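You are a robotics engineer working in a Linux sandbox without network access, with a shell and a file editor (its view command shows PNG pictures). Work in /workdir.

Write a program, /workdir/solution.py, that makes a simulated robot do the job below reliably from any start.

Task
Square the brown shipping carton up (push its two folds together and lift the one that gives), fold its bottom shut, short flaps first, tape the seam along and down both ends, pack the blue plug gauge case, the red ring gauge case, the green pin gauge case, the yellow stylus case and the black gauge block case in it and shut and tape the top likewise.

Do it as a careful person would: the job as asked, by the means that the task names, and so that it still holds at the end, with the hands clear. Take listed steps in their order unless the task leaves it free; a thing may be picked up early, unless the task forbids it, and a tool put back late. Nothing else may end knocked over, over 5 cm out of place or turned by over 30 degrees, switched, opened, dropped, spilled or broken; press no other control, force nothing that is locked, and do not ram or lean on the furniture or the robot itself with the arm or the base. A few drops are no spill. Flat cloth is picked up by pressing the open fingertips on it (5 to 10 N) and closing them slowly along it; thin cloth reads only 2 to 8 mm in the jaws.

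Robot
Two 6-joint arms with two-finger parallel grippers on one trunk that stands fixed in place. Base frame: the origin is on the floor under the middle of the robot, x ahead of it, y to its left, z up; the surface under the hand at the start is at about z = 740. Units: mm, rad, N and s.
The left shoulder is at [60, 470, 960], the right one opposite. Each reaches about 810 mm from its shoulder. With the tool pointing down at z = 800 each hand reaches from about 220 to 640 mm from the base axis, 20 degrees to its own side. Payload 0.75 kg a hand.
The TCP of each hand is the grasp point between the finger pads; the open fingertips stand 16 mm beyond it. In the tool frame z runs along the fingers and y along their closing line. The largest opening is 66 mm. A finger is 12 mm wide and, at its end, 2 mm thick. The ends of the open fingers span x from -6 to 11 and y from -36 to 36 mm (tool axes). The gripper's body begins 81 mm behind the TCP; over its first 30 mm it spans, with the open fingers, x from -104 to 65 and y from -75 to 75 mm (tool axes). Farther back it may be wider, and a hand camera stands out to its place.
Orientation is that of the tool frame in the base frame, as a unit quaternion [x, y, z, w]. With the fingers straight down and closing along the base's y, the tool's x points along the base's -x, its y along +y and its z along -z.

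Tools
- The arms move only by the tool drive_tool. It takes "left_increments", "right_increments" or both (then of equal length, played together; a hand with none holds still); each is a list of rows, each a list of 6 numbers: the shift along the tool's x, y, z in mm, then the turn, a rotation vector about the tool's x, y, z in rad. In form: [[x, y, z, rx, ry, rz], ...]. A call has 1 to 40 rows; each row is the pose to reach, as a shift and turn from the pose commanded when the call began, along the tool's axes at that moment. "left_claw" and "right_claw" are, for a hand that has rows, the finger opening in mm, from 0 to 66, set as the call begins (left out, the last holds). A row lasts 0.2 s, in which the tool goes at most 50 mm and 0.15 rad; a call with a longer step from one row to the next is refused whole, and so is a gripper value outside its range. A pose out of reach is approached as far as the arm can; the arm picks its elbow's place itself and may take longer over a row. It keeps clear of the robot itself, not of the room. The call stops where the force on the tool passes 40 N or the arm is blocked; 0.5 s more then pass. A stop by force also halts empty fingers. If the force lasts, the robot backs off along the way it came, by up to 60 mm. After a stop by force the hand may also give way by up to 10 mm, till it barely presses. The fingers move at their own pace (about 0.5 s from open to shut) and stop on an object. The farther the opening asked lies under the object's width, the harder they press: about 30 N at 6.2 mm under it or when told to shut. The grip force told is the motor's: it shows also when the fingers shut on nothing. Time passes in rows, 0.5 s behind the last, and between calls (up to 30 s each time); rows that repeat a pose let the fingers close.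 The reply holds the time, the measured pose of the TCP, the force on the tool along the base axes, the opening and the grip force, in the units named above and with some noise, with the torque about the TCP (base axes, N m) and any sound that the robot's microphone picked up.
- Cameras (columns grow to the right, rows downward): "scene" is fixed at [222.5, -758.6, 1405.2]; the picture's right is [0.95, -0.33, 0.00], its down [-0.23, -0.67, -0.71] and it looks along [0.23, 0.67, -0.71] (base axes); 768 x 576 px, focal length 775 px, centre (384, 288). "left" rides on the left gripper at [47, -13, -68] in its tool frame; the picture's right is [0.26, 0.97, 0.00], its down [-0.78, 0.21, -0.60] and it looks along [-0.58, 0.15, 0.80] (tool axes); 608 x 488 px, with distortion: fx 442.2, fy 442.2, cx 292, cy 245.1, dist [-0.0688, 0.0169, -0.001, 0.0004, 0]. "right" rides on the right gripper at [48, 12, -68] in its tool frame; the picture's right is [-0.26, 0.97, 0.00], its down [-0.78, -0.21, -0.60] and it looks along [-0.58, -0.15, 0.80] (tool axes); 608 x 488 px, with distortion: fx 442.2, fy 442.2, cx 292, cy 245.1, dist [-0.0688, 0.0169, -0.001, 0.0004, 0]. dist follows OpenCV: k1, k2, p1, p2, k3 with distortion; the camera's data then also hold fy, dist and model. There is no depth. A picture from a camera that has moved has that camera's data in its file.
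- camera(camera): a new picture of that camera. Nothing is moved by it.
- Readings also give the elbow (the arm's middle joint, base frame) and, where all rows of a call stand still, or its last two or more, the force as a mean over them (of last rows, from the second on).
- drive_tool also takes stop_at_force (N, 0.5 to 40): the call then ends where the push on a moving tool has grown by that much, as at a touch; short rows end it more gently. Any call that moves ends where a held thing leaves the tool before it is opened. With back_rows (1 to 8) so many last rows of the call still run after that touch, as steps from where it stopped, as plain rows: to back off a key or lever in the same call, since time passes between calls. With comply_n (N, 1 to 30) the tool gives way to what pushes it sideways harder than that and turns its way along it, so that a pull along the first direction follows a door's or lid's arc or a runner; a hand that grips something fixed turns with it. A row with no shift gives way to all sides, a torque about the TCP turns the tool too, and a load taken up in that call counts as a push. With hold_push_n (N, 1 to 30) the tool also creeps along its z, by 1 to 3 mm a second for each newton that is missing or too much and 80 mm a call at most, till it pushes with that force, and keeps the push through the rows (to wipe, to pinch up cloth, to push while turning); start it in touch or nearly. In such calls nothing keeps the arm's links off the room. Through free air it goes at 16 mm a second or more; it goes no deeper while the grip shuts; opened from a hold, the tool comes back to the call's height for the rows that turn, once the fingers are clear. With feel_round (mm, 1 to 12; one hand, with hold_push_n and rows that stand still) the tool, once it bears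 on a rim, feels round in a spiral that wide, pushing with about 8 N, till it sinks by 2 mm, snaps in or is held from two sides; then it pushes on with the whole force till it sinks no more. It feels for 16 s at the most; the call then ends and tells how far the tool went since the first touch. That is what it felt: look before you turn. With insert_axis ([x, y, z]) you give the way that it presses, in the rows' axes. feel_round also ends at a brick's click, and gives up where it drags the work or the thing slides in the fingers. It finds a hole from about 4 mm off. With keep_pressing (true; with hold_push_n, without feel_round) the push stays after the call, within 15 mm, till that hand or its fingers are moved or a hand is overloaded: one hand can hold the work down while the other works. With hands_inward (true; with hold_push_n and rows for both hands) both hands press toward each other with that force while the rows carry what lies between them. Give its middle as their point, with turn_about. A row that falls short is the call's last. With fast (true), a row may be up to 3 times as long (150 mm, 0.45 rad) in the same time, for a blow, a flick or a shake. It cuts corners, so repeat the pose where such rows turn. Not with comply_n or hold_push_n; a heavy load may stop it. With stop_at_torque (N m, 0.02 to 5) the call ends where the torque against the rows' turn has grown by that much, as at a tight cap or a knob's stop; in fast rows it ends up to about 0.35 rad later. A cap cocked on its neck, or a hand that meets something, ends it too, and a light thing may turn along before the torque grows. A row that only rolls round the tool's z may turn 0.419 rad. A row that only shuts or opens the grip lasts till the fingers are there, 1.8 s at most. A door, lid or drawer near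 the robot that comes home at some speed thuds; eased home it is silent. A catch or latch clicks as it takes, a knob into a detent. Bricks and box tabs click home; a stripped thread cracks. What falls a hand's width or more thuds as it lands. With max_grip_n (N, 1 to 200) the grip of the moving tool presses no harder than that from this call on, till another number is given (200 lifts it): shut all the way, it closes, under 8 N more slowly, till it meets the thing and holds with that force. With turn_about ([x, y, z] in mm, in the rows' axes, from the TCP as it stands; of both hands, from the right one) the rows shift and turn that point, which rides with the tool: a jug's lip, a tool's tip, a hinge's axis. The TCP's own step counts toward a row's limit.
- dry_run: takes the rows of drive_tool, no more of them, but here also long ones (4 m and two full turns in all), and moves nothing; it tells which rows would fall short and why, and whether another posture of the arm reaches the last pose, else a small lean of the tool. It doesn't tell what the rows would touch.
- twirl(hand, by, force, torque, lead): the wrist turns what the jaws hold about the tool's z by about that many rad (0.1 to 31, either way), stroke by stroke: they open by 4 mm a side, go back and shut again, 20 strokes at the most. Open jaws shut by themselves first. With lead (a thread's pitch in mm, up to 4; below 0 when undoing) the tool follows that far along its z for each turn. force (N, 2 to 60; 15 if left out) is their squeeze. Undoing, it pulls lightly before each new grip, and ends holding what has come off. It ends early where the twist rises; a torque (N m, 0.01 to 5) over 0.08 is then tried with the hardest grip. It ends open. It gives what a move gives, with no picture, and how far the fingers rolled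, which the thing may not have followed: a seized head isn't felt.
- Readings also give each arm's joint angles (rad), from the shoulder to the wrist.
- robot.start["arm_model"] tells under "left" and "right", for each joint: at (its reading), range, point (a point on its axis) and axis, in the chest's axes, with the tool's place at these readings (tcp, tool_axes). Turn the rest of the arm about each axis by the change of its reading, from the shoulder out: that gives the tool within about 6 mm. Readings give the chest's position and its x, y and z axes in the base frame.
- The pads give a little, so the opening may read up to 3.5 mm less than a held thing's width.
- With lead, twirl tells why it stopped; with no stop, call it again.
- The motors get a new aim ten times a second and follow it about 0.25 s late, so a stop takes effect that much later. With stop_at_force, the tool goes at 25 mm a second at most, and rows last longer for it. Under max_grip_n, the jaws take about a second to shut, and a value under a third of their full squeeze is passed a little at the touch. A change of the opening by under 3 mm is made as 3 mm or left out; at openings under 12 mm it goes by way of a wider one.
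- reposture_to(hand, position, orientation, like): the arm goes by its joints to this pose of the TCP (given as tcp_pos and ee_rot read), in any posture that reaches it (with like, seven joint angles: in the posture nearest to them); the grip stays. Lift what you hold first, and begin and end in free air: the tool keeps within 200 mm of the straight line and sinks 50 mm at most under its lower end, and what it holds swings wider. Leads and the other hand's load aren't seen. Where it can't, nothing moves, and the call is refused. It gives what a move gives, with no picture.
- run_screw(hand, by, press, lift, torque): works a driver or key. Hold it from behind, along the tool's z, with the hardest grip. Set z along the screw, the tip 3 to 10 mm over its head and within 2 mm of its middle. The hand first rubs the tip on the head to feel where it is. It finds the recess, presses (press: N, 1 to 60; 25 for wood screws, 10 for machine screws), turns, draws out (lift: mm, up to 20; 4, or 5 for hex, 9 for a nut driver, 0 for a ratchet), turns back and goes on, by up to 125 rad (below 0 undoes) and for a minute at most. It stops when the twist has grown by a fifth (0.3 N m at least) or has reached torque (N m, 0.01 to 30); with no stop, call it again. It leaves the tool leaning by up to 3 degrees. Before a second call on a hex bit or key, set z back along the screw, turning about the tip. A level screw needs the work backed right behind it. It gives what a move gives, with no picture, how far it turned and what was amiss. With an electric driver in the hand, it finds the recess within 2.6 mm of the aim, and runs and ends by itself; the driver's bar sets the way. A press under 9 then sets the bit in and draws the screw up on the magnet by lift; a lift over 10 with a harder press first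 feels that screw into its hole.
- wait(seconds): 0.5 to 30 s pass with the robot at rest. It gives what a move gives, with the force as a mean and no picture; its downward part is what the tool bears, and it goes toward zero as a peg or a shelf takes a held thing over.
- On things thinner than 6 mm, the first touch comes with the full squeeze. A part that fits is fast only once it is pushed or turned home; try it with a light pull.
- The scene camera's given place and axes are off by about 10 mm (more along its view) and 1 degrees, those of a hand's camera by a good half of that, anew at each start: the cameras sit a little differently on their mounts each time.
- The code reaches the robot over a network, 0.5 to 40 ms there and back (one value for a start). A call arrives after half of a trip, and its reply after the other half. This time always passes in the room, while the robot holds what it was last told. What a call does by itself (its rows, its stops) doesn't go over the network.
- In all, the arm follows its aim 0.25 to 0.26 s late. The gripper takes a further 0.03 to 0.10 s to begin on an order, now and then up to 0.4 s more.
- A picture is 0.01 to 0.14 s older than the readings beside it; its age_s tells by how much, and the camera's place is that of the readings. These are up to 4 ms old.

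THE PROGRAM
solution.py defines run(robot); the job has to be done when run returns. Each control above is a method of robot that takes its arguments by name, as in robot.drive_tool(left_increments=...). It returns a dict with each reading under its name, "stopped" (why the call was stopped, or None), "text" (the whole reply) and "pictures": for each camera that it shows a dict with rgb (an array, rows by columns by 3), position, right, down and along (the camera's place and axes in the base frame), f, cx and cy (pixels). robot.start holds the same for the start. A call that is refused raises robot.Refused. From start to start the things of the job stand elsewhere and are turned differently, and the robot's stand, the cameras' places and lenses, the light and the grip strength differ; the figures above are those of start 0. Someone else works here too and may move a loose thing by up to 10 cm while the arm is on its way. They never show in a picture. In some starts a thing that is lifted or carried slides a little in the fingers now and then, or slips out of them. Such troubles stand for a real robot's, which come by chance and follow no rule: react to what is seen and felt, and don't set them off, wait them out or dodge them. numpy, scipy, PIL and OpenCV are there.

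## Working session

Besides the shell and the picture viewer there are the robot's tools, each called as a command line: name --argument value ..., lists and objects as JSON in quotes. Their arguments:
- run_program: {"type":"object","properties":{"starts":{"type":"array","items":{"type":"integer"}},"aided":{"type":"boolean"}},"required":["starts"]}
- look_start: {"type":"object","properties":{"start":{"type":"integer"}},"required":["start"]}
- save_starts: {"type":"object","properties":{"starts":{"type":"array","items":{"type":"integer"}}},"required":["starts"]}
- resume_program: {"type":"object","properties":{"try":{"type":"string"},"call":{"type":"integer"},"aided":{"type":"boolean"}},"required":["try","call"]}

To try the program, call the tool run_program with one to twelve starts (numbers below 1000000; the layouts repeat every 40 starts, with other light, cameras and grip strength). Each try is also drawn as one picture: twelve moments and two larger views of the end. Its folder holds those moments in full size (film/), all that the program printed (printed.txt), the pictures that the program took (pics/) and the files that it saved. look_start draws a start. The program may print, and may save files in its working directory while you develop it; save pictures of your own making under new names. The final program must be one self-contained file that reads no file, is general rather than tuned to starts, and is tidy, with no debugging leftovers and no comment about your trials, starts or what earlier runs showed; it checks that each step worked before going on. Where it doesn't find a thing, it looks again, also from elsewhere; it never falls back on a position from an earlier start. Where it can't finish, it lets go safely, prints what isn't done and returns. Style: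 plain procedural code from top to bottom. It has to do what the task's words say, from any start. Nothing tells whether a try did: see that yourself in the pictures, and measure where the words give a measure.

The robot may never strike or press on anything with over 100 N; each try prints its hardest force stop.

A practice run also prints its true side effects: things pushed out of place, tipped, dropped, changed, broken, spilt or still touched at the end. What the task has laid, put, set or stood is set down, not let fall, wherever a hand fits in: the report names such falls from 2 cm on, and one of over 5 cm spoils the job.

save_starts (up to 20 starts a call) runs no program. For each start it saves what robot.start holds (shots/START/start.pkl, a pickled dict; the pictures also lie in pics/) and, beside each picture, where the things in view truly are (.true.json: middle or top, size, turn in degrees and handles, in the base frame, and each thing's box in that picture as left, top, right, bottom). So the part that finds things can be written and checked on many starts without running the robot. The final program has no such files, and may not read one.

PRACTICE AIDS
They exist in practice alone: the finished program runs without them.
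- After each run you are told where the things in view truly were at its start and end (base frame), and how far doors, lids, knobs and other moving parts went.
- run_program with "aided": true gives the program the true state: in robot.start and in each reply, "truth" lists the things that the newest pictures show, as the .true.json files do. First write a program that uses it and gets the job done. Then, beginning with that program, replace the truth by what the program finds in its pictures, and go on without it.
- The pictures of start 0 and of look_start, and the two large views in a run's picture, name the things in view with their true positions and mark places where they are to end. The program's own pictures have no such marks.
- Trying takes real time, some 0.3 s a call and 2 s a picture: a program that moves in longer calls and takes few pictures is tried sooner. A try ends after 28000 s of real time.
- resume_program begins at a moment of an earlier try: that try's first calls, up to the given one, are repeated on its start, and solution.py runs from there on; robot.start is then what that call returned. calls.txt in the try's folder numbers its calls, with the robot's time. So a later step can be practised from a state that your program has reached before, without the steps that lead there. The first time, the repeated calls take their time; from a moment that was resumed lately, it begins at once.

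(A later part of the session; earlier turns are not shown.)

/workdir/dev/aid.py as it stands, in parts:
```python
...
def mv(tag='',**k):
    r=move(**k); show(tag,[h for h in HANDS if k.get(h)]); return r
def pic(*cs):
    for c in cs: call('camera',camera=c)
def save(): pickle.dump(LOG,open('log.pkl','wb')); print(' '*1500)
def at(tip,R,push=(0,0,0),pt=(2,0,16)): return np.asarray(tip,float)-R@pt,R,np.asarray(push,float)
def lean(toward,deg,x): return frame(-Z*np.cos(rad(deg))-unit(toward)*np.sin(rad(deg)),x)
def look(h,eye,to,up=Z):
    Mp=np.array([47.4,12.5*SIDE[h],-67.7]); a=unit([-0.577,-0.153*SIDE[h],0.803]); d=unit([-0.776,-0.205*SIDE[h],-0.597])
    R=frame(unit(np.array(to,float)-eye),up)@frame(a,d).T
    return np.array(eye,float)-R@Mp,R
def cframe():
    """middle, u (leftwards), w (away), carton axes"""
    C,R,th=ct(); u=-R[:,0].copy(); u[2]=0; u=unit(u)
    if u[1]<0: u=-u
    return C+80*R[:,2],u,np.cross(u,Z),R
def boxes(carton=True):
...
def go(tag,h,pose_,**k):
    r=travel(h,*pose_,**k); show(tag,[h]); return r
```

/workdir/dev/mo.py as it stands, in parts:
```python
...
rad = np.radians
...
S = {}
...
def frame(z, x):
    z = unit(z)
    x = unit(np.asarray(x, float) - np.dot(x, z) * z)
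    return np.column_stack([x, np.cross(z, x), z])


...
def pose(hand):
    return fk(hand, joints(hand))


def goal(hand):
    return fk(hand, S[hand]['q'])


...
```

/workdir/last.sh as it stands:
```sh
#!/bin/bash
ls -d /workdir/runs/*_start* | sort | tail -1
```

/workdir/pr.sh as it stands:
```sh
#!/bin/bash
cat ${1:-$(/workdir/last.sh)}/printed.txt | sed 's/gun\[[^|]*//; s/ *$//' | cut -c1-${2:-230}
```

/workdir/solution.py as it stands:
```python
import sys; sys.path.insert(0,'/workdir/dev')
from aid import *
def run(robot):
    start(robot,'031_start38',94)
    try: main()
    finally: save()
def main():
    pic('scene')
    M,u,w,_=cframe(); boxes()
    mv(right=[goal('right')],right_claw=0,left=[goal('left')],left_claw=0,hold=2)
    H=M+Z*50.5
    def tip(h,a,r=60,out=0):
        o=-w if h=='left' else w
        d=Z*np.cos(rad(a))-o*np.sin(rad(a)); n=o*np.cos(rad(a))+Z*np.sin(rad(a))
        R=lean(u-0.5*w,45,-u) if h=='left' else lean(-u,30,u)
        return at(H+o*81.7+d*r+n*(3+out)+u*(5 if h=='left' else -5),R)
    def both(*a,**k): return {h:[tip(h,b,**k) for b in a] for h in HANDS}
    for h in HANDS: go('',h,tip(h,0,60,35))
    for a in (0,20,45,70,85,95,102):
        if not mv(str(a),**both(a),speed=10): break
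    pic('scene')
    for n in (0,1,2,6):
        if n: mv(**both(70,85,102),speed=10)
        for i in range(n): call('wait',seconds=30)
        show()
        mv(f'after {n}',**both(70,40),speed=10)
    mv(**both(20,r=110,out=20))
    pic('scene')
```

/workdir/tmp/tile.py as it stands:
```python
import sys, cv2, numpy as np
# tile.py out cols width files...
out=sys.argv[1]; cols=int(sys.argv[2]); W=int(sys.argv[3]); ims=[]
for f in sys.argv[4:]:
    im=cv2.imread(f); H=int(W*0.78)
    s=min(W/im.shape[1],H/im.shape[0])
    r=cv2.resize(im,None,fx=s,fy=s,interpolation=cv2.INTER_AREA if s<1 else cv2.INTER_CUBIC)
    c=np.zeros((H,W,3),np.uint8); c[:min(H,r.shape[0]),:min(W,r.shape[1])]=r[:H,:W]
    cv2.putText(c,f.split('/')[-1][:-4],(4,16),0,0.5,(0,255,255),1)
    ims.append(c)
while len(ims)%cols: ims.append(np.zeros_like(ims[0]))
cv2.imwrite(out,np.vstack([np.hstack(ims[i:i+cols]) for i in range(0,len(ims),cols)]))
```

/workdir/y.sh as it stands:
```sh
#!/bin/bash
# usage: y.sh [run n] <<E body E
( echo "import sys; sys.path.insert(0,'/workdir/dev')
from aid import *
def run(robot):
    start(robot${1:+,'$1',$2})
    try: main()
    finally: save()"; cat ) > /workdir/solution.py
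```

View /workdir/tmp/a.png

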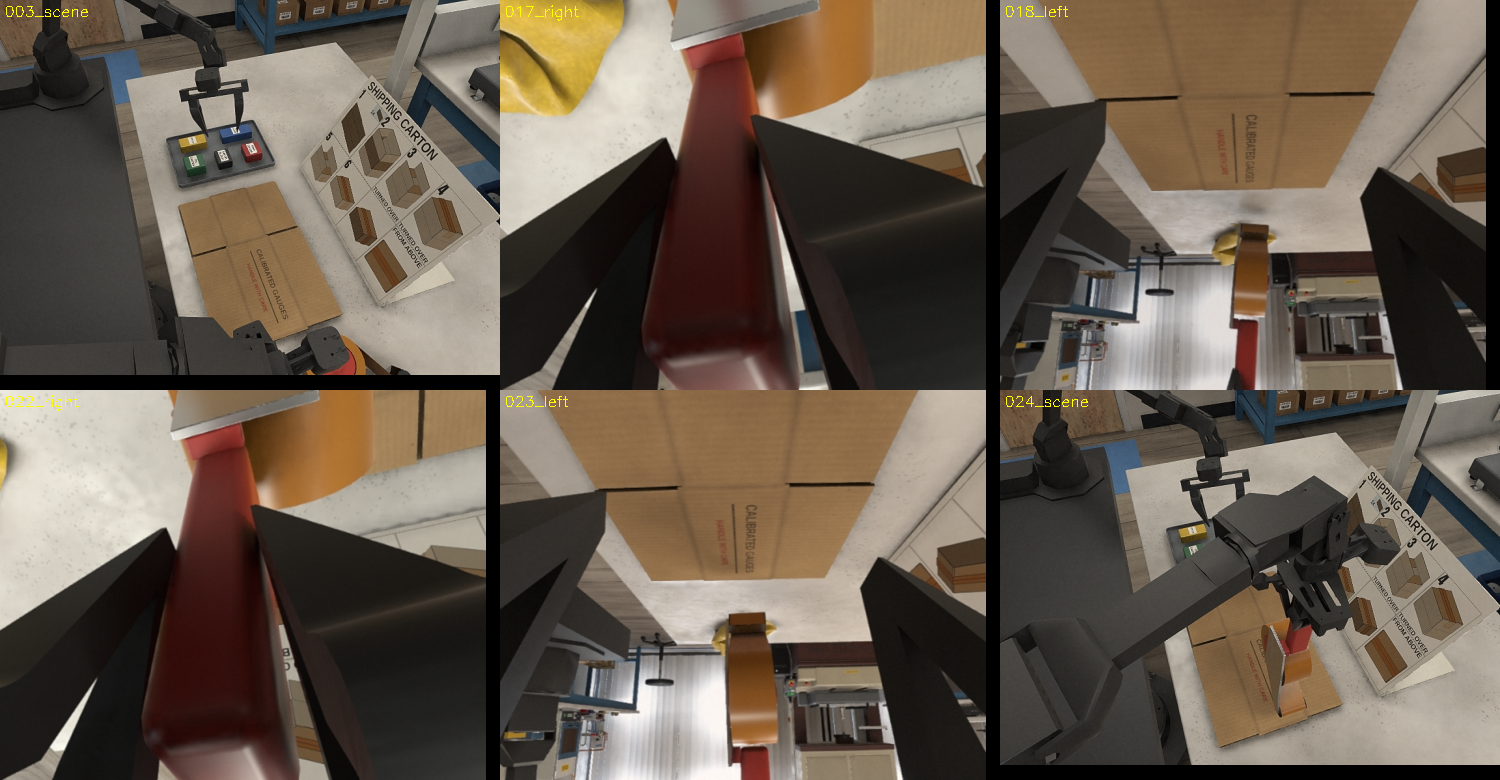

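```bash
cd /workdir; ls runs/008_start38/pics/*.png runs/012_start38/pics/*.png runs/009_start38/pics/*.png | tr '\n' ' '; python3 tmp/tile.py tmp/a.png 5 300 $(ls runs/008_start38/pics/*.png | tail -20)
```

```text
runs/008_start38/pics/000_left.png runs/008_start38/pics/000_right.png runs/008_start38/pics/000_scene.png runs/008_start38/pics/002_scene.png runs/008_start38/pics/004_left.png runs/008_start38/pics/006_left.png runs/008_start38/pics/008_left.png runs/008_start38/pics/011_left.png runs/008_start38/pics/013_left.png runs/008_start38/pics/015_left.png runs/008_start38/pics/017_left.png runs/008_start38/pics/019_left.png runs/008_start38/pics/022_left.png runs/008_start38/pics/024_left.png runs/008_start38/pics/026_left.png runs/008_start38/pics/028_left.png runs/008_start38/pics/030_left.png runs/008_start38/pics/033_left.png runs/008_start38/pics/035_left.png runs/008_start38/pics/037_left.png runs/008_start38/pics/039_left.png runs/008_start38/pics/041_left.png runs/008_start38/pics/044_left.png runs/008_start38/pics/046_left.png runs/008_start38/pics/048_left.png runs/008_start38/pics/050_left.png runs/008_start38/pics/053_left.png runs/008_start38/pics/055_left.png runs/008_start38/pics/057_left.png runs/008_start38/pics/059_left.png runs/008_start38/pics/062_left.png runs/008_start38/pics/064_left.png runs/008_start38/pics/066_left.png runs/008_start38/pics/068_left.png runs/008_start38/pics/070_left.png runs/008_start38/pics/073_left.png runs/008_start38/pics/075_left.png runs/008_start38/pics/077_left.png runs/008_start38/pics/079_left.png runs/008_start38/pics/081_left.png runs/008_start38/pics/084_left.png runs/008_start38/pics/086_left.png runs/008_start38/pics/088_left.png runs/008_start38/pics/090_left.png runs/008_start38/pics/092_left.png runs/008_start38/pics/095_left.png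 runs/008_start38/pics/097_left.png runs/008_start38/pics/099_left.png runs/008_start38/pics/101_left.png runs/008_start38/pics/104_left.png runs/008_start38/pics/106_left.png runs/008_start38/pics/108_left.png runs/008_start38/pics/110_left.png runs/008_start38/pics/113_left.png runs/008_start38/pics/115_left.png runs/008_start38/pics/117_left.png runs/008_start38/pics/119_left.png runs/008_start38/pics/122_left.png runs/008_start38/pics/124_left.png runs/008_start38/pics/128_left.png runs/008_start38/pics/130_left.png runs/008_start38/pics/132_left.png runs/008_start38/pics/135_left.png runs/008_start38/pics/137_right.png runs/008_start38/pics/139_right.png runs/008_start38/pics/141_right.png runs/008_start38/pics/143_right.png runs/008_start38/pics/146_right.png runs/008_start38/pics/148_right.png runs/008_start38/pics/150_right.png runs/008_start38/pics/152_right.png runs/008_start38/pics/155_right.png runs/008_start38/pics/157_right.png runs/008_start38/pics/159_right.png runs/008_start38/pics/161_right.png runs/008_start38/pics/164_right.png runs/008_start38/pics/166_right.png runs/008_start38/pics/168_right.png runs/008_start38/pics/170_right.png runs/008_start38/pics/172_right.png runs/008_start38/pics/175_right.png runs/008_start38/pics/177_right.png runs/008_start38/pics/179_right.png runs/008_start38/pics/181_right.png runs/008_start38/pics/183_right.png runs/008_start38/pics/186_right.png runs/008_start38/pics/188_right.png runs/008_start38/pics/190_right.png runs/008_start38/pics/192_right.png runs/008_start38/pics/194_right.png runs/008_start38/pics/197_right.png runs/008_start38/pics/199_right.png runs/008_start38/pics/201_right.png runs/008_start38/pics/203_right.png runs/008_start38/pics/205_right.png runs/008_start38/pics/208_right.png runs/008_start38/pics/210_right.png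 runs/008_start38/pics/212_right.png runs/008_start38/pics/214_right.png runs/008_start38/pics/216_right.png runs/008_start38/pics/218_right.png runs/008_start38/pics/221_right.png runs/008_start38/pics/223_right.png runs/008_start38/pics/225_right.png runs/008_start38/pics/227_right.png runs/008_start38/pics/229_right.png runs/008_start38/pics/231_right.png runs/008_start38/pics/234_right.png runs/008_start38/pics/236_right.png runs/008_start38/pics/238_right.png runs/008_start38/pics/240_right.png runs/008_start38/pics/242_right.png runs/008_start38/pics/245_right.png runs/008_start38/pics/247_right.png runs/008_start38/pics/249_right.png runs/008_start38/pics/251_right.png runs/008_start38/pics/253_right.png runs/008_start38/pics/256_right.png runs/008_start38/pics/259_right.png runs/008_start38/pics/261_right.png runs/008_start38/pics/263_right.png runs/008_start38/pics/266_right.png runs/009_start38/pics/000_left.png runs/009_start38/pics/000_right.png runs/009_start38/pics/000_scene.png runs/009_start38/pics/002_right.png runs/009_start38/pics/003_scene.png runs/009_start38/pics/011_right.png runs/009_start38/pics/016_right.png runs/009_start38/pics/017_left.png runs/009_start38/pics/021_right.png runs/009_start38/pics/022_left.png runs/009_start38/pics/023_scene.png runs/012_start38/pics/026_scene.png runs/012_start38/pics/028_left.png runs/012_start38/pics/034_left.png runs/012_start38/pics/041_left.png runs/012_start38/pics/043_left.png 
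```

View /workdir/tmp/a.png

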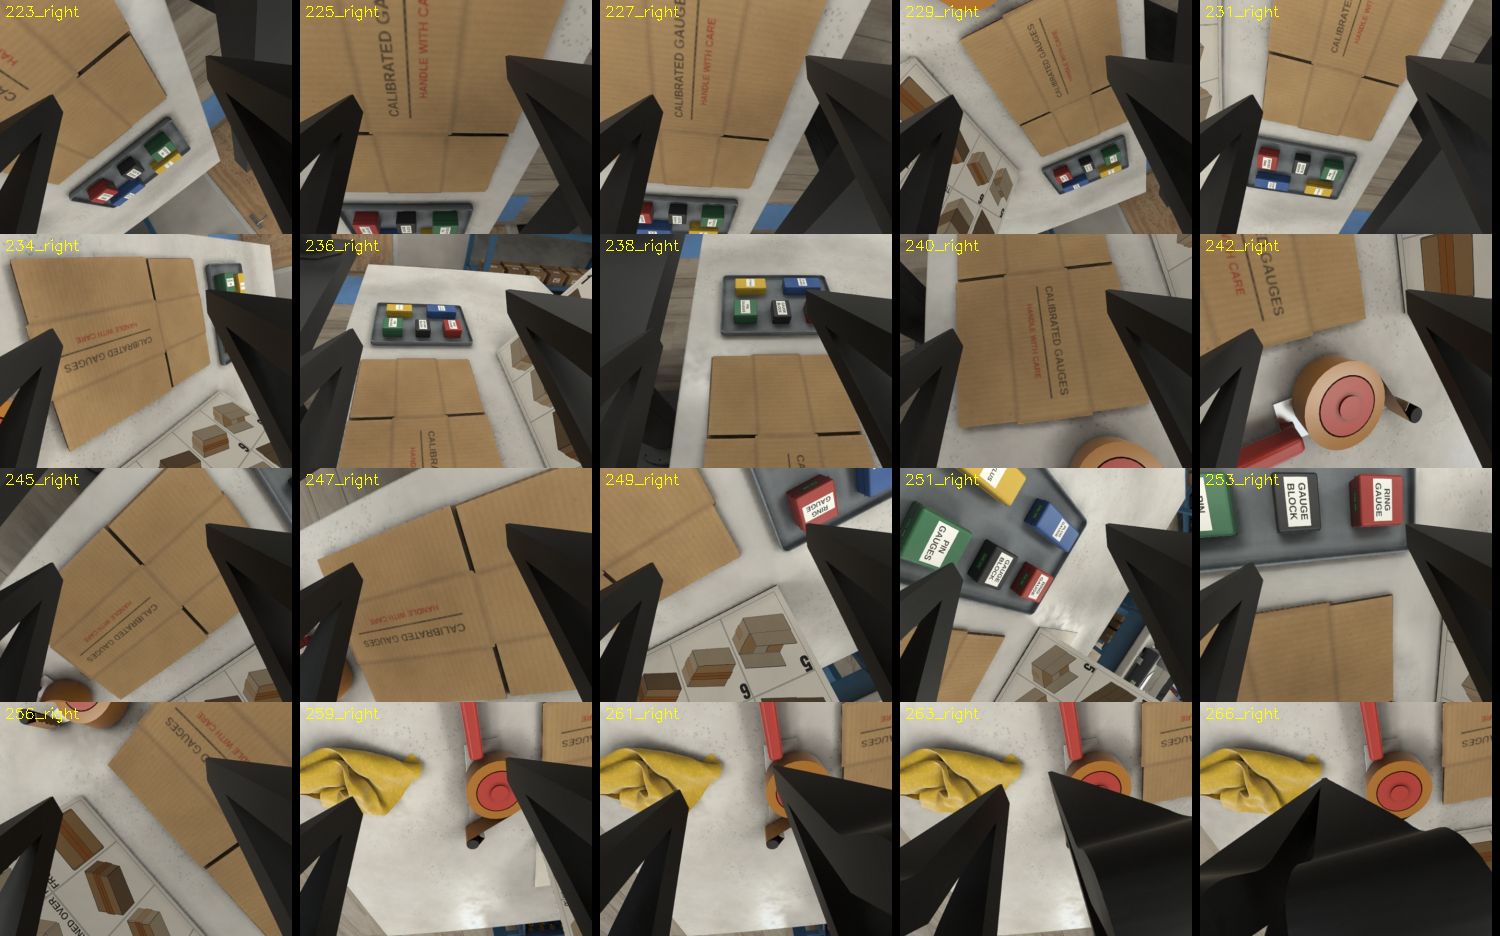

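```bash
cd /workdir; python3 - <<'E'
from PIL import Image
a=Image.open('runs/008_start38/pics/242_right.png').crop((150,230,520,488)).resize((740,516),Image.LANCZOS)
b=Image.open('runs/009_start38/pics/002_right.png').resize((643,516))
c=Image.open('runs/012_start38/pics/034_left.png')
d=Image.open('shots/13/pics/000_scene.png').crop((480,370,740,560)).resize((668,488),Image.LANCZOS)
o=Image.new('RGB',(1383,1004)); o.paste(a,(0,0)); o.paste(b,(740,0)); o.paste(c,(0,516)); o.paste(d,(640,516)); o.save('tmp/a.png')
E
```

```text
(no output)
```

View /workdir/tmp/a.png

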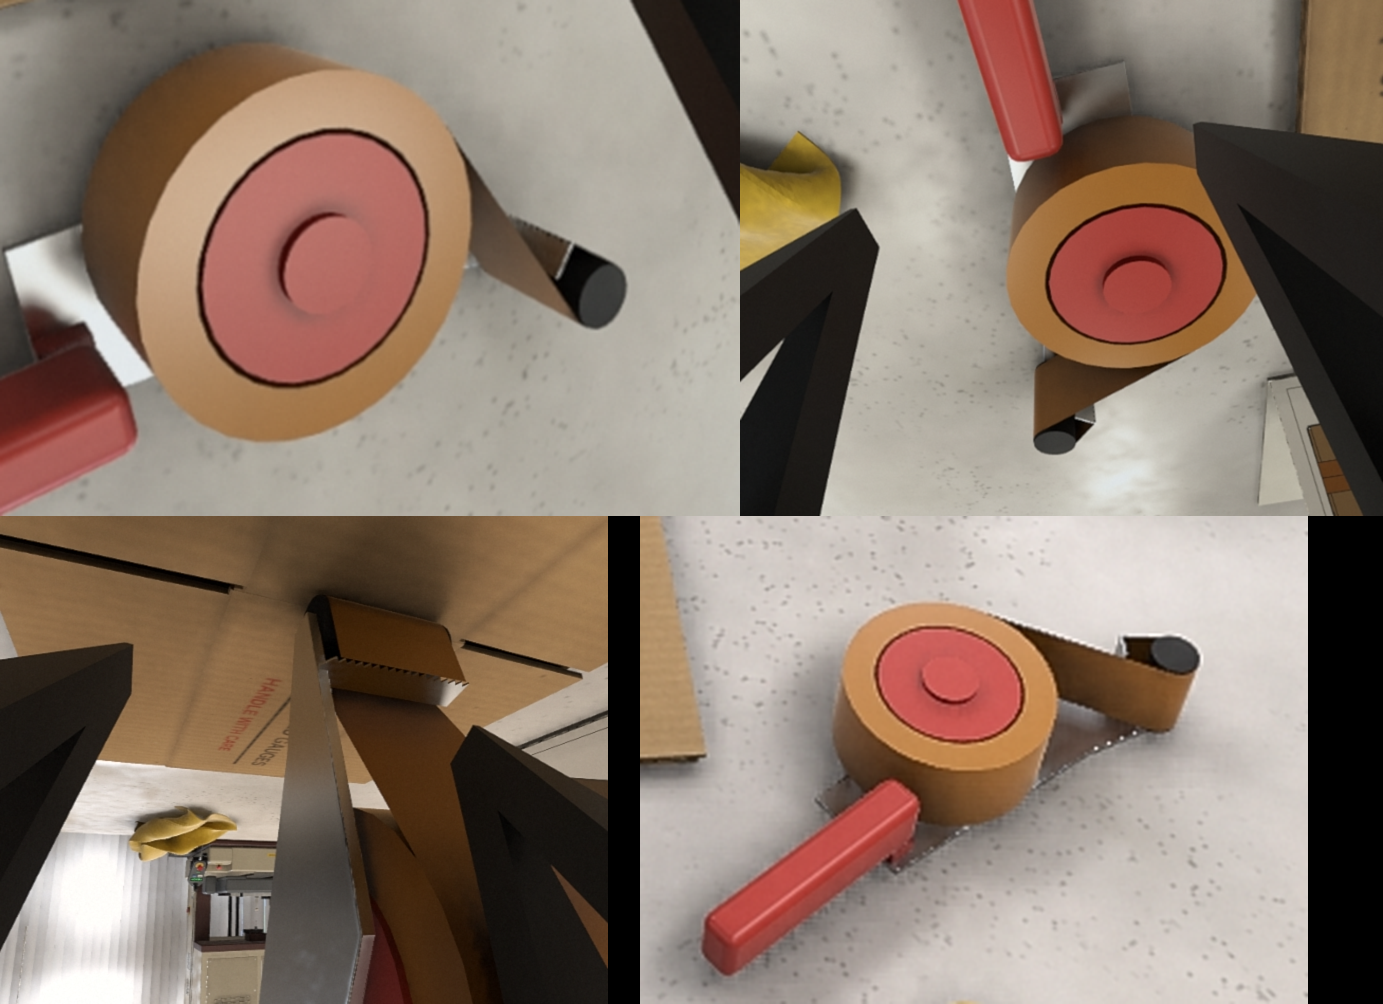

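```bash
cd /workdir; cat >> dev/aid.py <<'E'
ROLLER=np.array([-12.,-33,258])
def gun_in_hand():
    t=T['red tape gun']; p,R=pose('right')
    if t['n']!=N[0]: return 'gun unseen'
    c,h=R.T@(np.array(t['centre'])-p),R.T@(np.array(t['handles'][0])-p)
    return f"gun c{c.round()} h{h.round()} w{S['now']['right_gripper_width']}"
def roller(c,s,lam,push=(0,0,0)):
    l=rad(lam); z=-Z*np.cos(l)-s*np.sin(l)
    return at(c,frame(z,np.cross(s,Z)),push,ROLLER)
E
./y.sh 032_start38 124 <<'E'
def main():
    pic('scene')
    M,u,w,_=cframe(); boxes()
    S['things']['carton']=(M-Z*10,_,np.array([120,120,85.]))
    D=frame(-Z*np.cos(rad(10))+X*np.sin(rad(10)),-X)
    go('','right',([335,-488,850],D),right_claw=66)
    mv(right=[([335,-488,768],D)],speed=15)
    mv(right=[goal('right')],right_claw=0,hold=4)
    S['right']['load']=(2,np.zeros(3))
    mv(right=[([345,-488,828],D),([375,-488,888],D),([405,-488,948],D)],speed=8)
    S['right']['load']=(4,np.array([0,0,150.])); S['right']['tip']=ROLLER
    mv(right=[([405,-488,1060],D),([390,-430,1180],frame(-Z,-X))],speed=15,turn=0.05)
    pic('scene'); print(gun_in_hand())
    RL=lean(u,45,-u)
    top=M+Z*54
    go('','left',at(top+u*75+Z*70,RL),left_claw=66)
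    mv(left=[at(top+u*75+Z*40,RL),at(top+u*75,RL,-12*Z,(8,0,16))],speed=8,hold=2)
    pic('scene','left')
    s=-u
    mv(right=[roller(top+Z*60+s*130,s,20),roller(top+Z*50,s,20)],speed=15,turn=0.05)
    pic('scene'); print(gun_in_hand())
    mv(right=[roller(top+Z*20,s,20),roller(top+Z*12,s,20,-6*Z)],speed=5,hold=3); print(gun_in_hand())
    pic('left')
    for d in (30,60,100):
        mv(right=[roller(top+Z*12+s*d,s,20,-6*Z+2*s)],speed=6); print(gun_in_hand())
    pic('scene','left')
E
```

```text
(no output)
```

resume_program --try "runs/032_start38" --call 124 --aided true

```text
start 38: the program ran to its end; ended at 541 s after 20 calls; force stops 0; side effects: rp carton back bottom is still touched; rp carton front bottom is still touched; rp gun is still touched; picture: runs/033_start38/film.png
truly, at the start (base frame, mm): brown shipping carton middle [410.0, -100.0, 742.0], turned -90.0 degrees; blue plug gauge case middle [492.0, 206.0, 758.0], turned -90.0 degrees; brown shipping carton inside top [365.0, -100.0, 823.0], turned -90.0 degrees; red ring gauge case middle [512.0, 120.0, 759.0], turned -90.0 degrees; green pin gauge case middle [350.0, 120.0, 760.0], turned -90.0 degrees; yellow stylus case middle [365.0, 206.0, 757.0], turned -90.0 degrees; black gauge block case middle [430.0, 120.0, 758.0], turned -90.0 degrees; grey outgoing tray middle [430.0, 160.0, 748.0], turned -90.0 degrees; brown shipping carton left bottom flap middle [323.0, -65.0, 748.0], turned to 0.0 degrees (shut 90.0, open 0.0); brown shipping carton front bottom flap middle [319.0, -100.0, 742.0], turned to 0.0 degrees (shut 90.0, open 0.0); brown shipping carton left wall middle [410.0, -65.0, 748.0], turned to 2.0 degrees (shut 90.0, open 0.0); brown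 shipping carton back bottom flap middle [319.0, -260.0, 751.0], turned to 0.0 degrees (shut 90.0, open 0.0); brown shipping carton back wall middle [410.0, -260.0, 751.0], turned to 178.0 degrees (shut 90.0, open 0.0); brown shipping carton right bottom flap middle [323.0, -295.0, 745.0], turned to -0.0 degrees (shut 90.0, open 0.0); brown shipping carton left top flap middle [497.0, -65.0, 748.0], turned to 0.0 degrees (shut 90.0, open 0.0); brown shipping carton front top flap middle [501.0, -100.0, 742.0], turned to 0.0 degrees (shut 90.0, open 0.0)
truly, at the end (base frame, mm): brown shipping carton middle [311.0, -87.0, 871.0], turned -97.0 degrees; blue plug gauge case middle [492.0, 206.0, 758.0], turned -90.0 degrees; red ring gauge case middle [512.0, 120.0, 759.0], turned -90.0 degrees; green pin gauge case middle [350.0, 120.0, 760.0], turned -90.0 degrees; yellow stylus case middle [365.0, 206.0, 757.0], turned -90.0 degrees; black gauge block case middle [430.0, 120.0, 758.0], turned -90.0 degrees; brown shipping carton left bottom flap middle [401.0, -20.0, 908.0], turned to 104.8 degrees (shut 90.0, open 0.0); brown shipping carton left wall middle [406.0, 19.0, 871.0], turned to 89.9 degrees (shut 90.0, open 0.0); brown shipping carton front bottom flap middle [351.0, -92.0, 921.0], turned to 91.2 degrees (shut 90.0, open 0.0); brown shipping carton back bottom flap middle [433.0, -102.0, 921.0], turned to 91.2 degrees (shut 90.0, open 0.0); brown shipping carton back wall middle [473.0, -107.0, 871.0], turned to 90.1 degrees (shut 90.0, open 0.0); red tape gun middle [376.0, -198.0, 1085.0], turned 85.0 degrees; brown shipping carton right bottom flap middle [382.0, -174.0, 908.0], turned to 104.8 degrees (shut 90.0, open 0.0); brown shipping carton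 front top flap middle [311.0, -87.0, 780.0], turned to 1.2 degrees (shut 90.0, open 0.0); brown shipping carton back top flap middle [472.0, -107.0, 780.0], turned to 0.8 degrees (shut 90.0, open 0.0); brown shipping carton right wall middle [377.0, -213.0, 871.0], turned to 89.9 degrees (shut 90.0, open 0.0)
truly, parts that move: brown shipping carton left bottom flap turns from 90 (shut) to 0 (open) degrees: 0 at the start, 0 to 112.5 on the way, 104.8 at the end; brown shipping carton front bottom flap turns from 90 (shut) to 0 (open) degrees: 0 at the start, 0 to 91.5 on the way, 91.2 at the end; brown shipping carton left wall turns from 90 (shut) to 0 (open) degrees: 2 at the start, 2 to 92.3 on the way, 89.9 at the end; brown shipping carton back bottom flap turns from 90 (shut) to 0 (open) degrees: 0 at the start, 0 to 91.5 on the way, 91.2 at the end; brown shipping carton back wall turns from 90 (shut) to 0 (open) degrees: 178 at the start, 87.7 to 178 on the way, 90.1 at the end; brown shipping carton right bottom flap turns from 90 (shut) to 0 (open) degrees: -0 at the start, -0 to 112.4 on the way, 104.8 at the end; brown shipping carton left top flap turns from 90 (shut) to 0 (open) degrees: 0 at the start, 0 to 0.4 on the way, 0.4 at the end; brown shipping carton front top flap turns from 90 (shut) to 0 (open) degrees: 0 at the start, 0 to 2.1 on the way, 1.2 at the end
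1 -97 871] r[ 0  0 -7]
#133  l[401 -19 926] e[ 1 -1  5] F[ 2 -2 18]  | BBF=91 FBF=91 LBF=104 LW=90 RBF=105 M[392 -97 871] r[ 0  0 -7]
#136  r[391 -97 973] e[ 0  0 -2] F[ -7  -6 -11]  | BBF=91 FBF=91 LBF=104 LW=90 RBF=105 M[392 -97 871] r[ 0  0 -7]
gun c[ -8.  18. 116.] h[-10.   1.  23.] w21.9
   >> 138 heard rip
#138  r[390 -97 934] e[-1  0 -4] F[2 3 1]  | BBF=91 FBF=91 LBF=105 LW=90 RBF=105 M[392 -97 871] r[ 0  0 -7]
gun c[ -9.  18. 115.] h[-11.   1.  22.] w21.9
   >> 140 heard rip
#140  r[ 387 -129  933] e[ 0 -3 -4] F[6 5 8]  | BBF=91 FBF=91 LBF=105 LW=90 RBF=105 M[392 -97 871] r[ 0  0 -7]
gun c[ -9.  19. 115.] h[-10.   1.  22.] w21.9
   >> 141 heard rip
#141  r[ 383 -160  933] e[-1 -4 -4] F[6 5 8]  | BBF=91 FBF=91 LBF=105 LW=90 RBF=105 M[392 -97 871] r[ 0  0 -7]
gun c[ -9.  19. 115.] h[-10.   2.  22.] w21.6
   >> 142 heard rip
#142  r[ 378 -199  933] e[ 0 -3 -4] F[6 5 7]  | BBF=91 FBF=91 LBF=105 LW=90 RBF=105 M[392 -97 871] r[ 0  0 -7]
gun c[ -9.  19. 115.] h[-10.   2.  22.] w21.6
```

```bash
cd /workdir; ./pr.sh | head -16; python3 tmp/tile.py tmp/a.png 3 500 $(ls $(./last.sh)/pics/*.png | tail -6)
```

```text
#126  r[ 336 -488  831] e[ 0  0 -3] F[ 6  0 -2]  | BBF=54 FBF=54 LBF=104 LW=90 RBF=105 M[391 -97 871] r[ 0  0 -7]
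#127  r[ 334 -490  752] e[-2 -2  0] F[3 0 3]  | BBF=54 FBF=54 LBF=104 LW=90 RBF=105 M[391 -97 871] r[ 0  0 -7]
#128  r[ 334 -490  751] e[-2 -2 -1] F[ 1 -1  6]  | BBF=54 FBF=54 LBF=104 LW=90 RBF=105 M[391 -97 871] r[ 0  0 -7]
#129  r[ 404 -488  929] e[-2  0 -3] F[-1  0 -6]  | BBF=54 FBF=54 LBF=104 LW=90 RBF=105 M[391 -97 871] r[ 0  0 -7]
#130  r[ 402 -465  920] e[ 0 -2 -2] F[-5 -1 -9]  | BBF=54 FBF=54 LBF=104 LW=90 RBF=105 M[391 -97 871] r[ 0  0 -7]
gun c[ -9.  19. 116.] h[-11.   1.  22.] w21.6
#132  l[400 -22 993] e[ 0  0 -2] F[-7  5 -2]  | BBF=54 FBF=54 LBF=104 LW=90 RBF=105 M[391 -97 871] r[ 0  0 -7]
#133  l[401 -19 926] e[ 1 -1  5] F[ 2 -2 18]  | BBF=91 FBF=91 LBF=104 LW=90 RBF=105 M[392 -97 871] r[ 0  0 -7]
#136  r[391 -97 973] e[ 0  0 -2] F[ -7  -6 -11]  | BBF=91 FBF=91 LBF=104 LW=90 RBF=105 M[392 -97 871] r[ 0  0 -7]
gun c[ -8.  18. 116.] h[-10.   1.  23.] w21.9
   >> 138 heard rip
#138  r[390 -97 934] e[-1  0 -4] F[2 3 1]  | BBF=91 FBF=91 LBF=105 LW=90 RBF=105 M[392 -97 871] r[ 0  0 -7]
gun c[ -9.  18. 115.] h[-11.   1.  22.] w21.9
   >> 140 heard rip
#140  r[ 387 -129  933] e[ 0 -3 -4] F[6 5 8]  | BBF=91 FBF=91 LBF=105 LW=90 RBF=105 M[392 -97 871] r[ 0  0 -7]
gun c[ -9.  19. 115.] h[-10.   1.  22.] w21.9
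```

View /workdir/tmp/a.png

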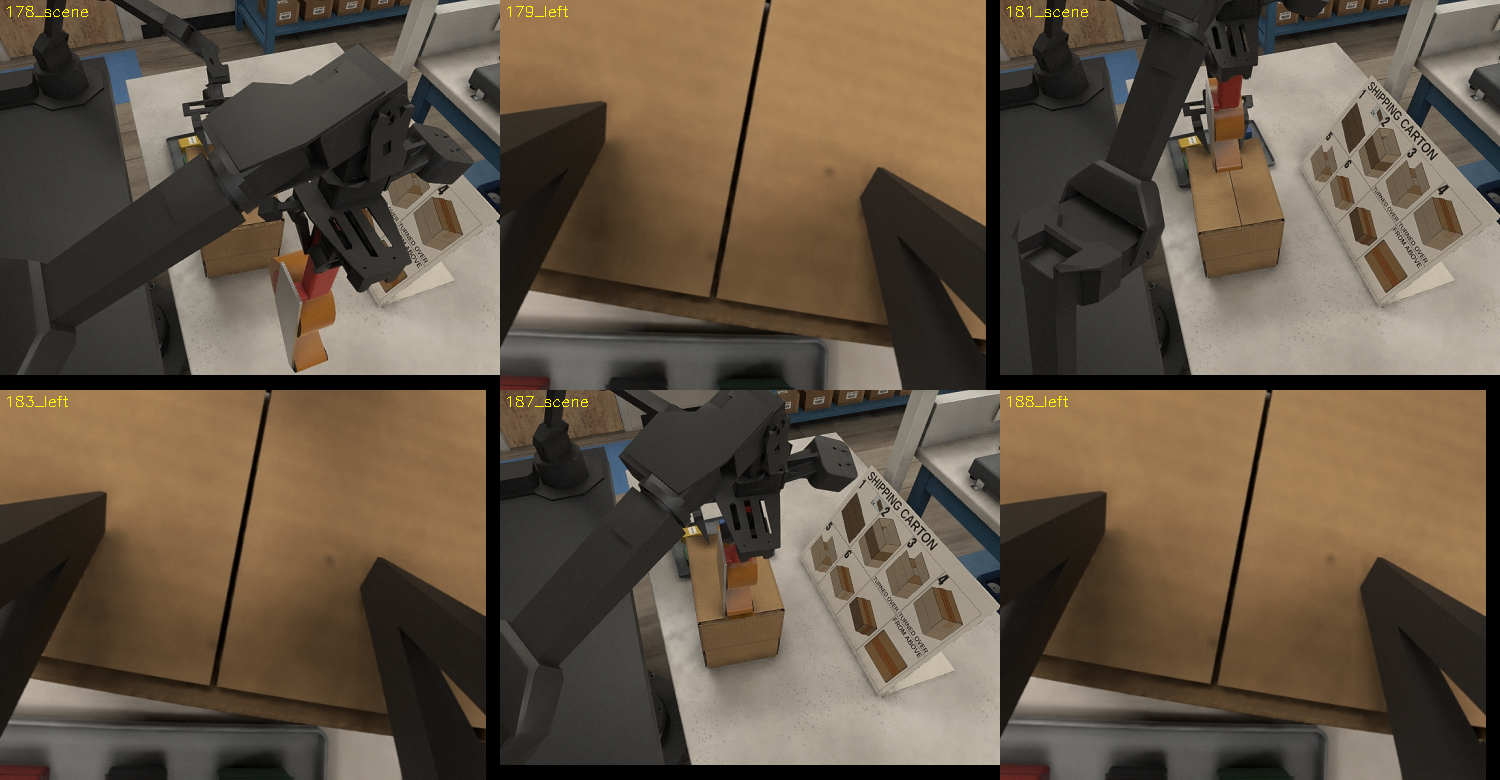

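```bash
cd /workdir
./y.sh 033_start38 144 <<'E'
def main():
    pic('scene')
    M,u,w,_=cframe(); s=-u
    E=M+Z*52.3+s*118.5
    mv(right=[roller(E+Z*12-s*5,s,50,-6*Z+2*s)],speed=15,turn=0.05); print(gun_in_hand())
    for a in (0,45,90):
        n=Z*np.cos(rad(a))+s*np.sin(rad(a)); t=s*np.cos(rad(a))-Z*np.sin(rad(a))
        mv(str(a),right=[roller(E+n*12,s,50,-5*n+2*t)],speed=4)
    for d in (25,50):
        mv(right=[roller(E+s*12-Z*d,s,55,-5*s-2*Z)],speed=6); print(gun_in_hand())
    pic('scene')
    for lam in (45,40,35,30,25,20):
        mv(str(lam),right=[roller(E+s*12-Z*50,s,lam,-5*s)],speed=15,turn=0.04); print(gun_in_hand())
        if S['now'].get('heard') and 'rip' not in S['now'].get('heard'): print(S['now']['text']); 
        S['now'].pop('heard',None)
    mv(right=[roller(E+s*50-Z*50,s,20)],speed=8)
    mv(right=[roller(E+s*150-Z*20,s,10)],speed=15)
    pic('scene')
    p,R=goal('left'); mv(left=[(p+Z*60,R)],speed=10)
    go('','left',look('left',M+[-60,60,200],M+Z*50,X))
    pic('left','scene')
E
```

```text
(no output)
```

resume_program --try "runs/033_start38" --call 144 --aided true

```text
start 38: the program crashed; ended at 563 s after 18 calls; force stops 0; side effects: rp gun is still touched; picture: runs/034_start38/film.png
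truly, at the start (base frame, mm): brown shipping carton middle [410.0, -100.0, 742.0], turned -90.0 degrees; blue plug gauge case middle [492.0, 206.0, 758.0], turned -90.0 degrees; brown shipping carton inside top [365.0, -100.0, 823.0], turned -90.0 degrees; red ring gauge case middle [512.0, 120.0, 759.0], turned -90.0 degrees; green pin gauge case middle [350.0, 120.0, 760.0], turned -90.0 degrees; yellow stylus case middle [365.0, 206.0, 757.0], turned -90.0 degrees; black gauge block case middle [430.0, 120.0, 758.0], turned -90.0 degrees; grey outgoing tray middle [430.0, 160.0, 748.0], turned -90.0 degrees; brown shipping carton left bottom flap middle [323.0, -65.0, 748.0], turned to 0.0 degrees (shut 90.0, open 0.0); brown shipping carton front bottom flap middle [319.0, -100.0, 742.0], turned to 0.0 degrees (shut 90.0, open 0.0); brown shipping carton left wall middle [410.0, -65.0, 748.0], turned to 2.0 degrees (shut 90.0, open 0.0); brown shipping carton back bottom flap middle [319.0, -260.0, 751.0], turned to 0.0 degrees (shut 90.0, open 0.0); brown shipping carton back wall middle [410.0, -260.0, 751.0], turned to 178.0 degrees (shut 90.0, open 0.0); brown shipping carton right bottom flap middle [323.0, -295.0, 745.0], turned to -0.0 degrees (shut 90.0, open 0.0); brown shipping carton left top flap middle [497.0, -65.0, 748.0], turned to 0.0 degrees (shut 90.0, open 0.0); brown shipping carton front top flap middle [501.0, -100.0, 742.0], turned to 0.0 degrees (shut 90.0, open 0.0)
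truly, at the end (base frame, mm): brown shipping carton middle [310.0, -86.0, 871.0], turned -97.0 degrees; red ring gauge case middle [512.0, 120.0, 759.0], turned -90.0 degrees; green pin gauge case middle [350.0, 120.0, 760.0], turned -90.0 degrees; black gauge block case middle [430.0, 120.0, 758.0], turned -90.0 degrees; brown shipping carton left bottom flap middle [401.0, -18.0, 908.0], turned to 104.8 degrees (shut 90.0, open 0.0); brown shipping carton left wall middle [405.0, 21.0, 871.0], turned to 89.9 degrees (shut 90.0, open 0.0); brown shipping carton back bottom flap middle [433.0, -100.0, 921.0], turned to 91.2 degrees (shut 90.0, open 0.0); brown shipping carton front bottom flap middle [351.0, -90.0, 921.0], turned to 91.2 degrees (shut 90.0, open 0.0); red tape gun middle [359.0, -349.0, 1048.0], turned 93.0 degrees; brown shipping carton back wall middle [473.0, -105.0, 871.0], turned to 90.1 degrees (shut 90.0, open 0.0); brown shipping carton right bottom flap middle [383.0, -172.0, 908.0], turned to 104.9 degrees (shut 90.0, open 0.0); brown shipping carton right wall middle [378.0, -211.0, 871.0], turned to 89.9 degrees (shut 90.0, open 0.0); brown shipping carton front top flap middle [311.0, -86.0, 780.0], turned to 1.5 degrees (shut 90.0, open 0.0); brown shipping carton right top flap middle [378.0, -211.0, 784.0], turned to 0.4 degrees (shut 90.0, open 0.0); grey outgoing tray middle [430.0, 160.0, 748.0], turned -90.0 degrees; parcel leaflet middle [720.0, -170.0, 873.0], turned -90.0 degrees
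truly, parts that move: brown shipping carton left bottom flap turns from 90 (shut) to 0 (open) degrees: 0 at the start, 0 to 104.8 on the way, 104.8 at the end; brown shipping carton front bottom flap turns from 90 (shut) to 0 (open) degrees: 0 at the start, 0 to 91.2 on the way, 91.2 at the end; brown shipping carton left wall turns from 90 (shut) to 0 (open) degrees: 2 at the start, 2 to 89.9 on the way, 89.9 at the end; brown shipping carton back bottom flap turns from 90 (shut) to 0 (open) degrees: 0 at the start, 0 to 91.2 on the way, 91.2 at the end; brown shipping carton back wall turns from 90 (shut) to 0 (open) degrees: 178 at the start, 90 to 178 on the way, 90.1 at the end; brown shipping carton right bottom flap turns from 90 (shut) to 0 (open) degrees: -0 at the start, -0 to 104.9 on the way, 104.9 at the end; brown shipping carton left top flap turns from 90 (shut) to 0 (open) degrees: 0 at the start, 0 to 0.4 on the way, 0.4 at the end; brown shipping carton front top flap turns from 90 (shut) to 0 (open) degrees: 0 at the start, 0 to 1.9 on the way, 1.5 at the end
0 -2]  | BBF=91 FBF=91 LBF=105 LW=90 RBF=105 M[392 -95 871] r[ 0  0 -7]
                                                                                                                                                                                                                                                                                                                                                                                                                                                                                                                                                                                                                                                                                                                                                                                                                                                                                                                                                                                                                                                                                                                                                                                                                                                                              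                                                                                                                                                                                                                                                                              
Traceback (most recent call last):
  File "solution.py", line 5, in run
    try: main()
         ~~~~^^
  File "solution.py", line 26, in main
    go('','left',look('left',M+[-60,60,200],M+Z*50,X))
    ~~^^^^^^^^^^^^^^^^^^^^^^^^^^^^^^^^^^^^^^^^^^^^^^^^
  File "/workdir/dev/aid.py", line 73, in go
    r=travel(h,*pose_,**k); show(tag,[h]); return r
  File "/workdir/dev/mo.py", line 255, in travel
    return move(**{hand: [fk(hand, q) for q in way]}, by_joints=True, **options)
  File "/workdir/dev/mo.py", line 183, in move
    raise Trouble(f'the {h} arm cannot go there {Q.min(0).round(2)} {Q.max(0).round(2)}')
mo.Trouble: the left arm cannot go there [0.8 0.5 0.2 0.5 1.  0.7] [0.9 1.  1.3 0.8 1.8 1.9]
```

```bash
cd /workdir; ./pr.sh | cut -c1-120 | head -50; python3 tmp/tile.py tmp/a.png 2 640 $(ls $(./last.sh)/pics/*.png | tail -4)
```

```text
   >> 146 heard rip
#146  r[ 376 -218  926] e[ -2  -8 -10] F[0 0 1]  | BBF=91 FBF=91 LBF=105 LW=90 RBF=105 M[392 -97 871] r[ 0  0 -7]
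gun c[-10.  23. 115.] h[-10.   1.  22.] w22.1
#147 0 r[ 375 -223  925] e[ -3  -8 -10] F[-2  2 -4]  | BBF=91 FBF=91 LBF=105 LW=90 RBF=105 M[392 -97 871] r[ 0  0 -7]
#148 45 r[ 371 -227  923] e[-5 -4 -9] F[ 1  0 -2]  | BBF=91 FBF=91 LBF=105 LW=90 RBF=105 M[392 -97 871] r[ 0  0 -7]
#149 90 r[ 372 -222  923] e[-4  4  0] F[ 0  0 -2]  | BBF=91 FBF=91 LBF=105 LW=90 RBF=105 M[392 -97 871] r[ 0  0 -7]
#150  r[ 374 -222  899] e[-1  4  0] F[ 1 -1 -1]  | BBF=91 FBF=91 LBF=105 LW=90 RBF=105 M[392 -97 871] r[ 0  0 -7]
gun c[-11.  11. 117.] h[-10.  -1.  23.] w22.1
#151  r[ 374 -222  875] e[-2  5  1] F[0 0 0]  | BBF=91 FBF=91 LBF=105 LW=90 RBF=105 M[392 -97 871] r[ 0  0 -7]
gun c[-11.  11. 117.] h[-11.  -1.  23.] w22.1
#153 45 r[ 373 -215  879] e[-3 11  5] F[ 1 -1 -7]  | BBF=91 FBF=91 LBF=105 LW=90 RBF=105 M[392 -97 871] r[ 0  0 -7]
gun c[-10.  11. 117.] h[-11.  -1.  23.] w22.1
#154 40 r[ 375 -215  878] e[ 0 11  5] F[ 0 -1 -8]  | BBF=91 FBF=91 LBF=105 LW=90 RBF=105 M[392 -97 871] r[ 0  0 -7]
gun c[-11.  11. 117.] h[-10.  -0.  23.] w22.1
   >> 155 heard snap
#155 35 r[ 375 -216  878] e[-1 11  4] F[-5 -2 -6]  | BBF=91 FBF=91 LBF=105 LW=90 RBF=105 M[392 -97 871] r[ 0  0 -7]
gun c[-10.  11. 118.] h[-10.   0.  23.] w22.4
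time_s: 554.1
left_tcp_pos: [403.9, -4.8, 938.6]
left_ee_rot: [-0.614, 0.684, -0.258, -0.299]
left_ft_force: [0.1, -1.2, 18.0]
left_moment: [-0.16, 0.0, -0.04]
left_gripper_width: 65.9
left_finger_force: 0.1
left_joint angles: [0.742, 0.562, 0.0, 1.372, 0.874, 0.881, 1.74]
left_elbow: [215.1, 328.1, 1182.0]
right_tcp_pos: [350.1, -337.6, 1107.6]
right_ee_rot: [0.058, 0.944, 0.323, 0.021]
right_ft_force: [-4.8, -2.0, -5.7]
right_moment: [-0.43, 0.16, 0.03]
right_gripper_width: 22.4
right_finger_force: 23.7
right_joint angles: [0.04, -0.278, 0.0, 1.847, 0.653, 1.473, 0.129]
right_elbow: [35.1, -471.0, 1264.9]
right joints allow a turn about the tool's z of: [2.793, -3.142]
chest position: [-0.2, -0.1, 960.0]
chest axes: [[1.0, 0.0, 0.0002], [0.0, 1.0, 0.0001], [-0.0002, -0.0001, 1.0]]
heard: snap
#156 30 r[ 375 -215  879] e[-1 11  6] F[-5 -2 -7]  | BBF=91 FBF=91 LBF=105 LW=90 RBF=105 M[392 -97 871] r[ 0  0 -7]
gun c[-11.   9. 118.] h[-11.   0.  23.] w22.4
#157 25 r[ 375 -216  879] e[-1 11  6] F[-4 -5 -5]  | BBF=91 FBF=91 LBF=105 LW=90 RBF=105 M[392 -97 871] r[ 0  0 -7]
gun c[-11.   7. 118.] h[-11.  -0.  23.] w22.7
#158 20 r[ 376 -219  879] e[1 8 6] F[-6 -6 -4]  | BBF=91 FBF=91 LBF=105 LW=90 RBF=105 M[392 -97 871] r[ 0  0 -7]
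gun c[-10.   5. 118.] h[-11.  -0.  23.] w23.0
#159  r[ 369 -261  872] e[-2  3 -2] F[ 7  2 -1]  | BBF=91 FBF=91 LBF=105 LW=90 RBF=105 M[392 -97 871] r[ 0  0 -7]
#160  r[ 358 -363  903] e[-1  0  0] F[-5  0 -9]  | BBF=91 FBF=91 LBF=105 LW=90 RBF=105 M[392 -97 871] r[ 0  0 -7]
#162  l[402 -17 979] e[ 2  1 -2] F[ 0  0 -2]  | BBF=91 FBF=91 LBF=105 LW=90 RBF=105 M[392 -95 871] r[ 0  0 -7]

Traceback (most recent call last):
```

View /workdir/tmp/a.png

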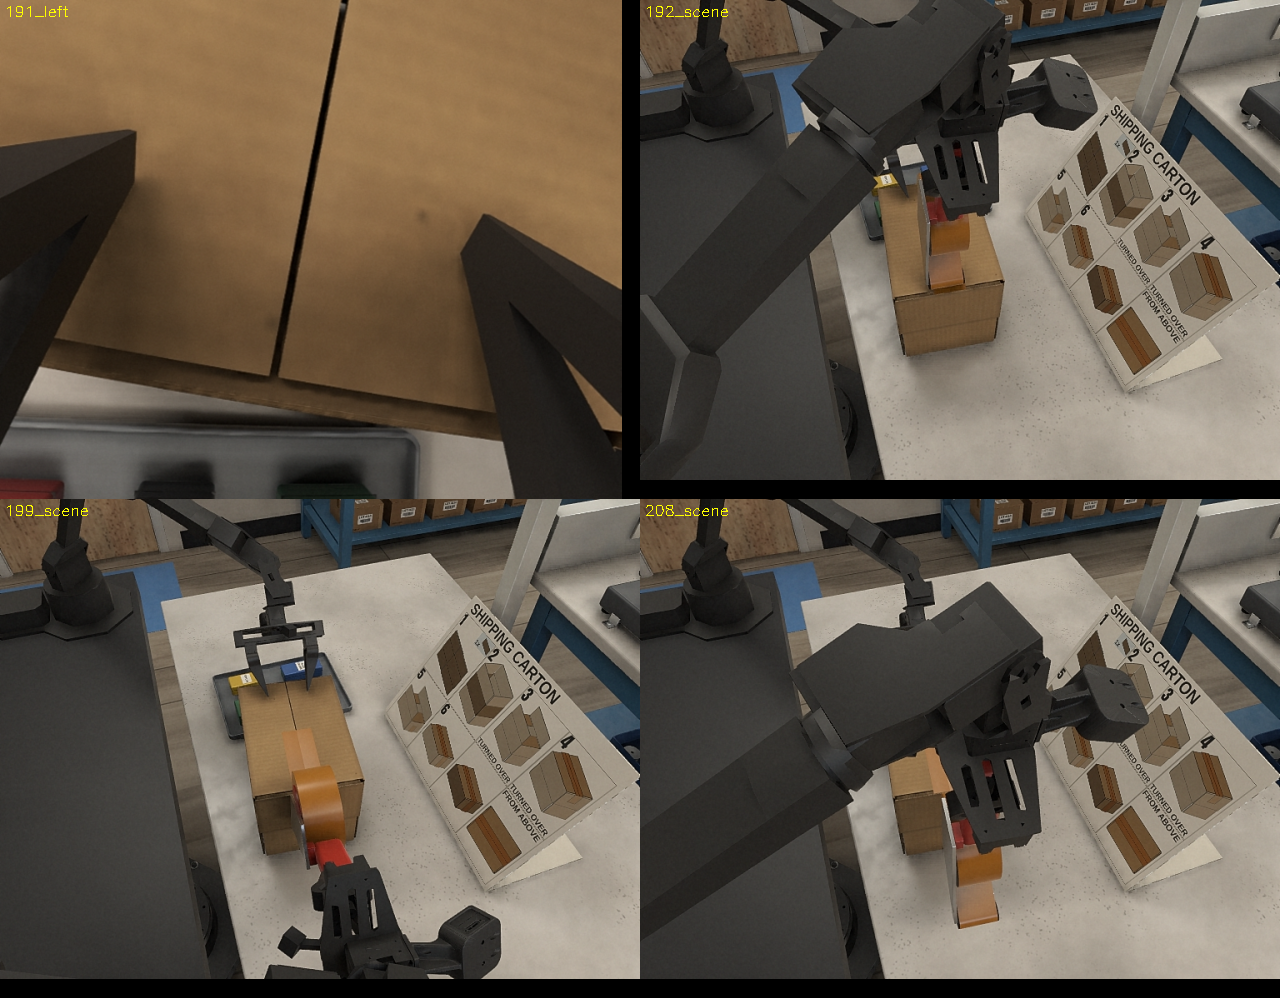

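```bash
cd /workdir
./y.sh 034_start38 162 <<'E'
def main():
    pic('scene')
    M,u,w,_=cframe(); s=-u
    mv(right=[roller(np.array([420,-620,850.]),s,10)],speed=25)
    pic('scene')
    go('','left',look('left',M+[-40,130,200],M+Z*50,-Y))
    pic('left')
E
```

```text
(no output)
```

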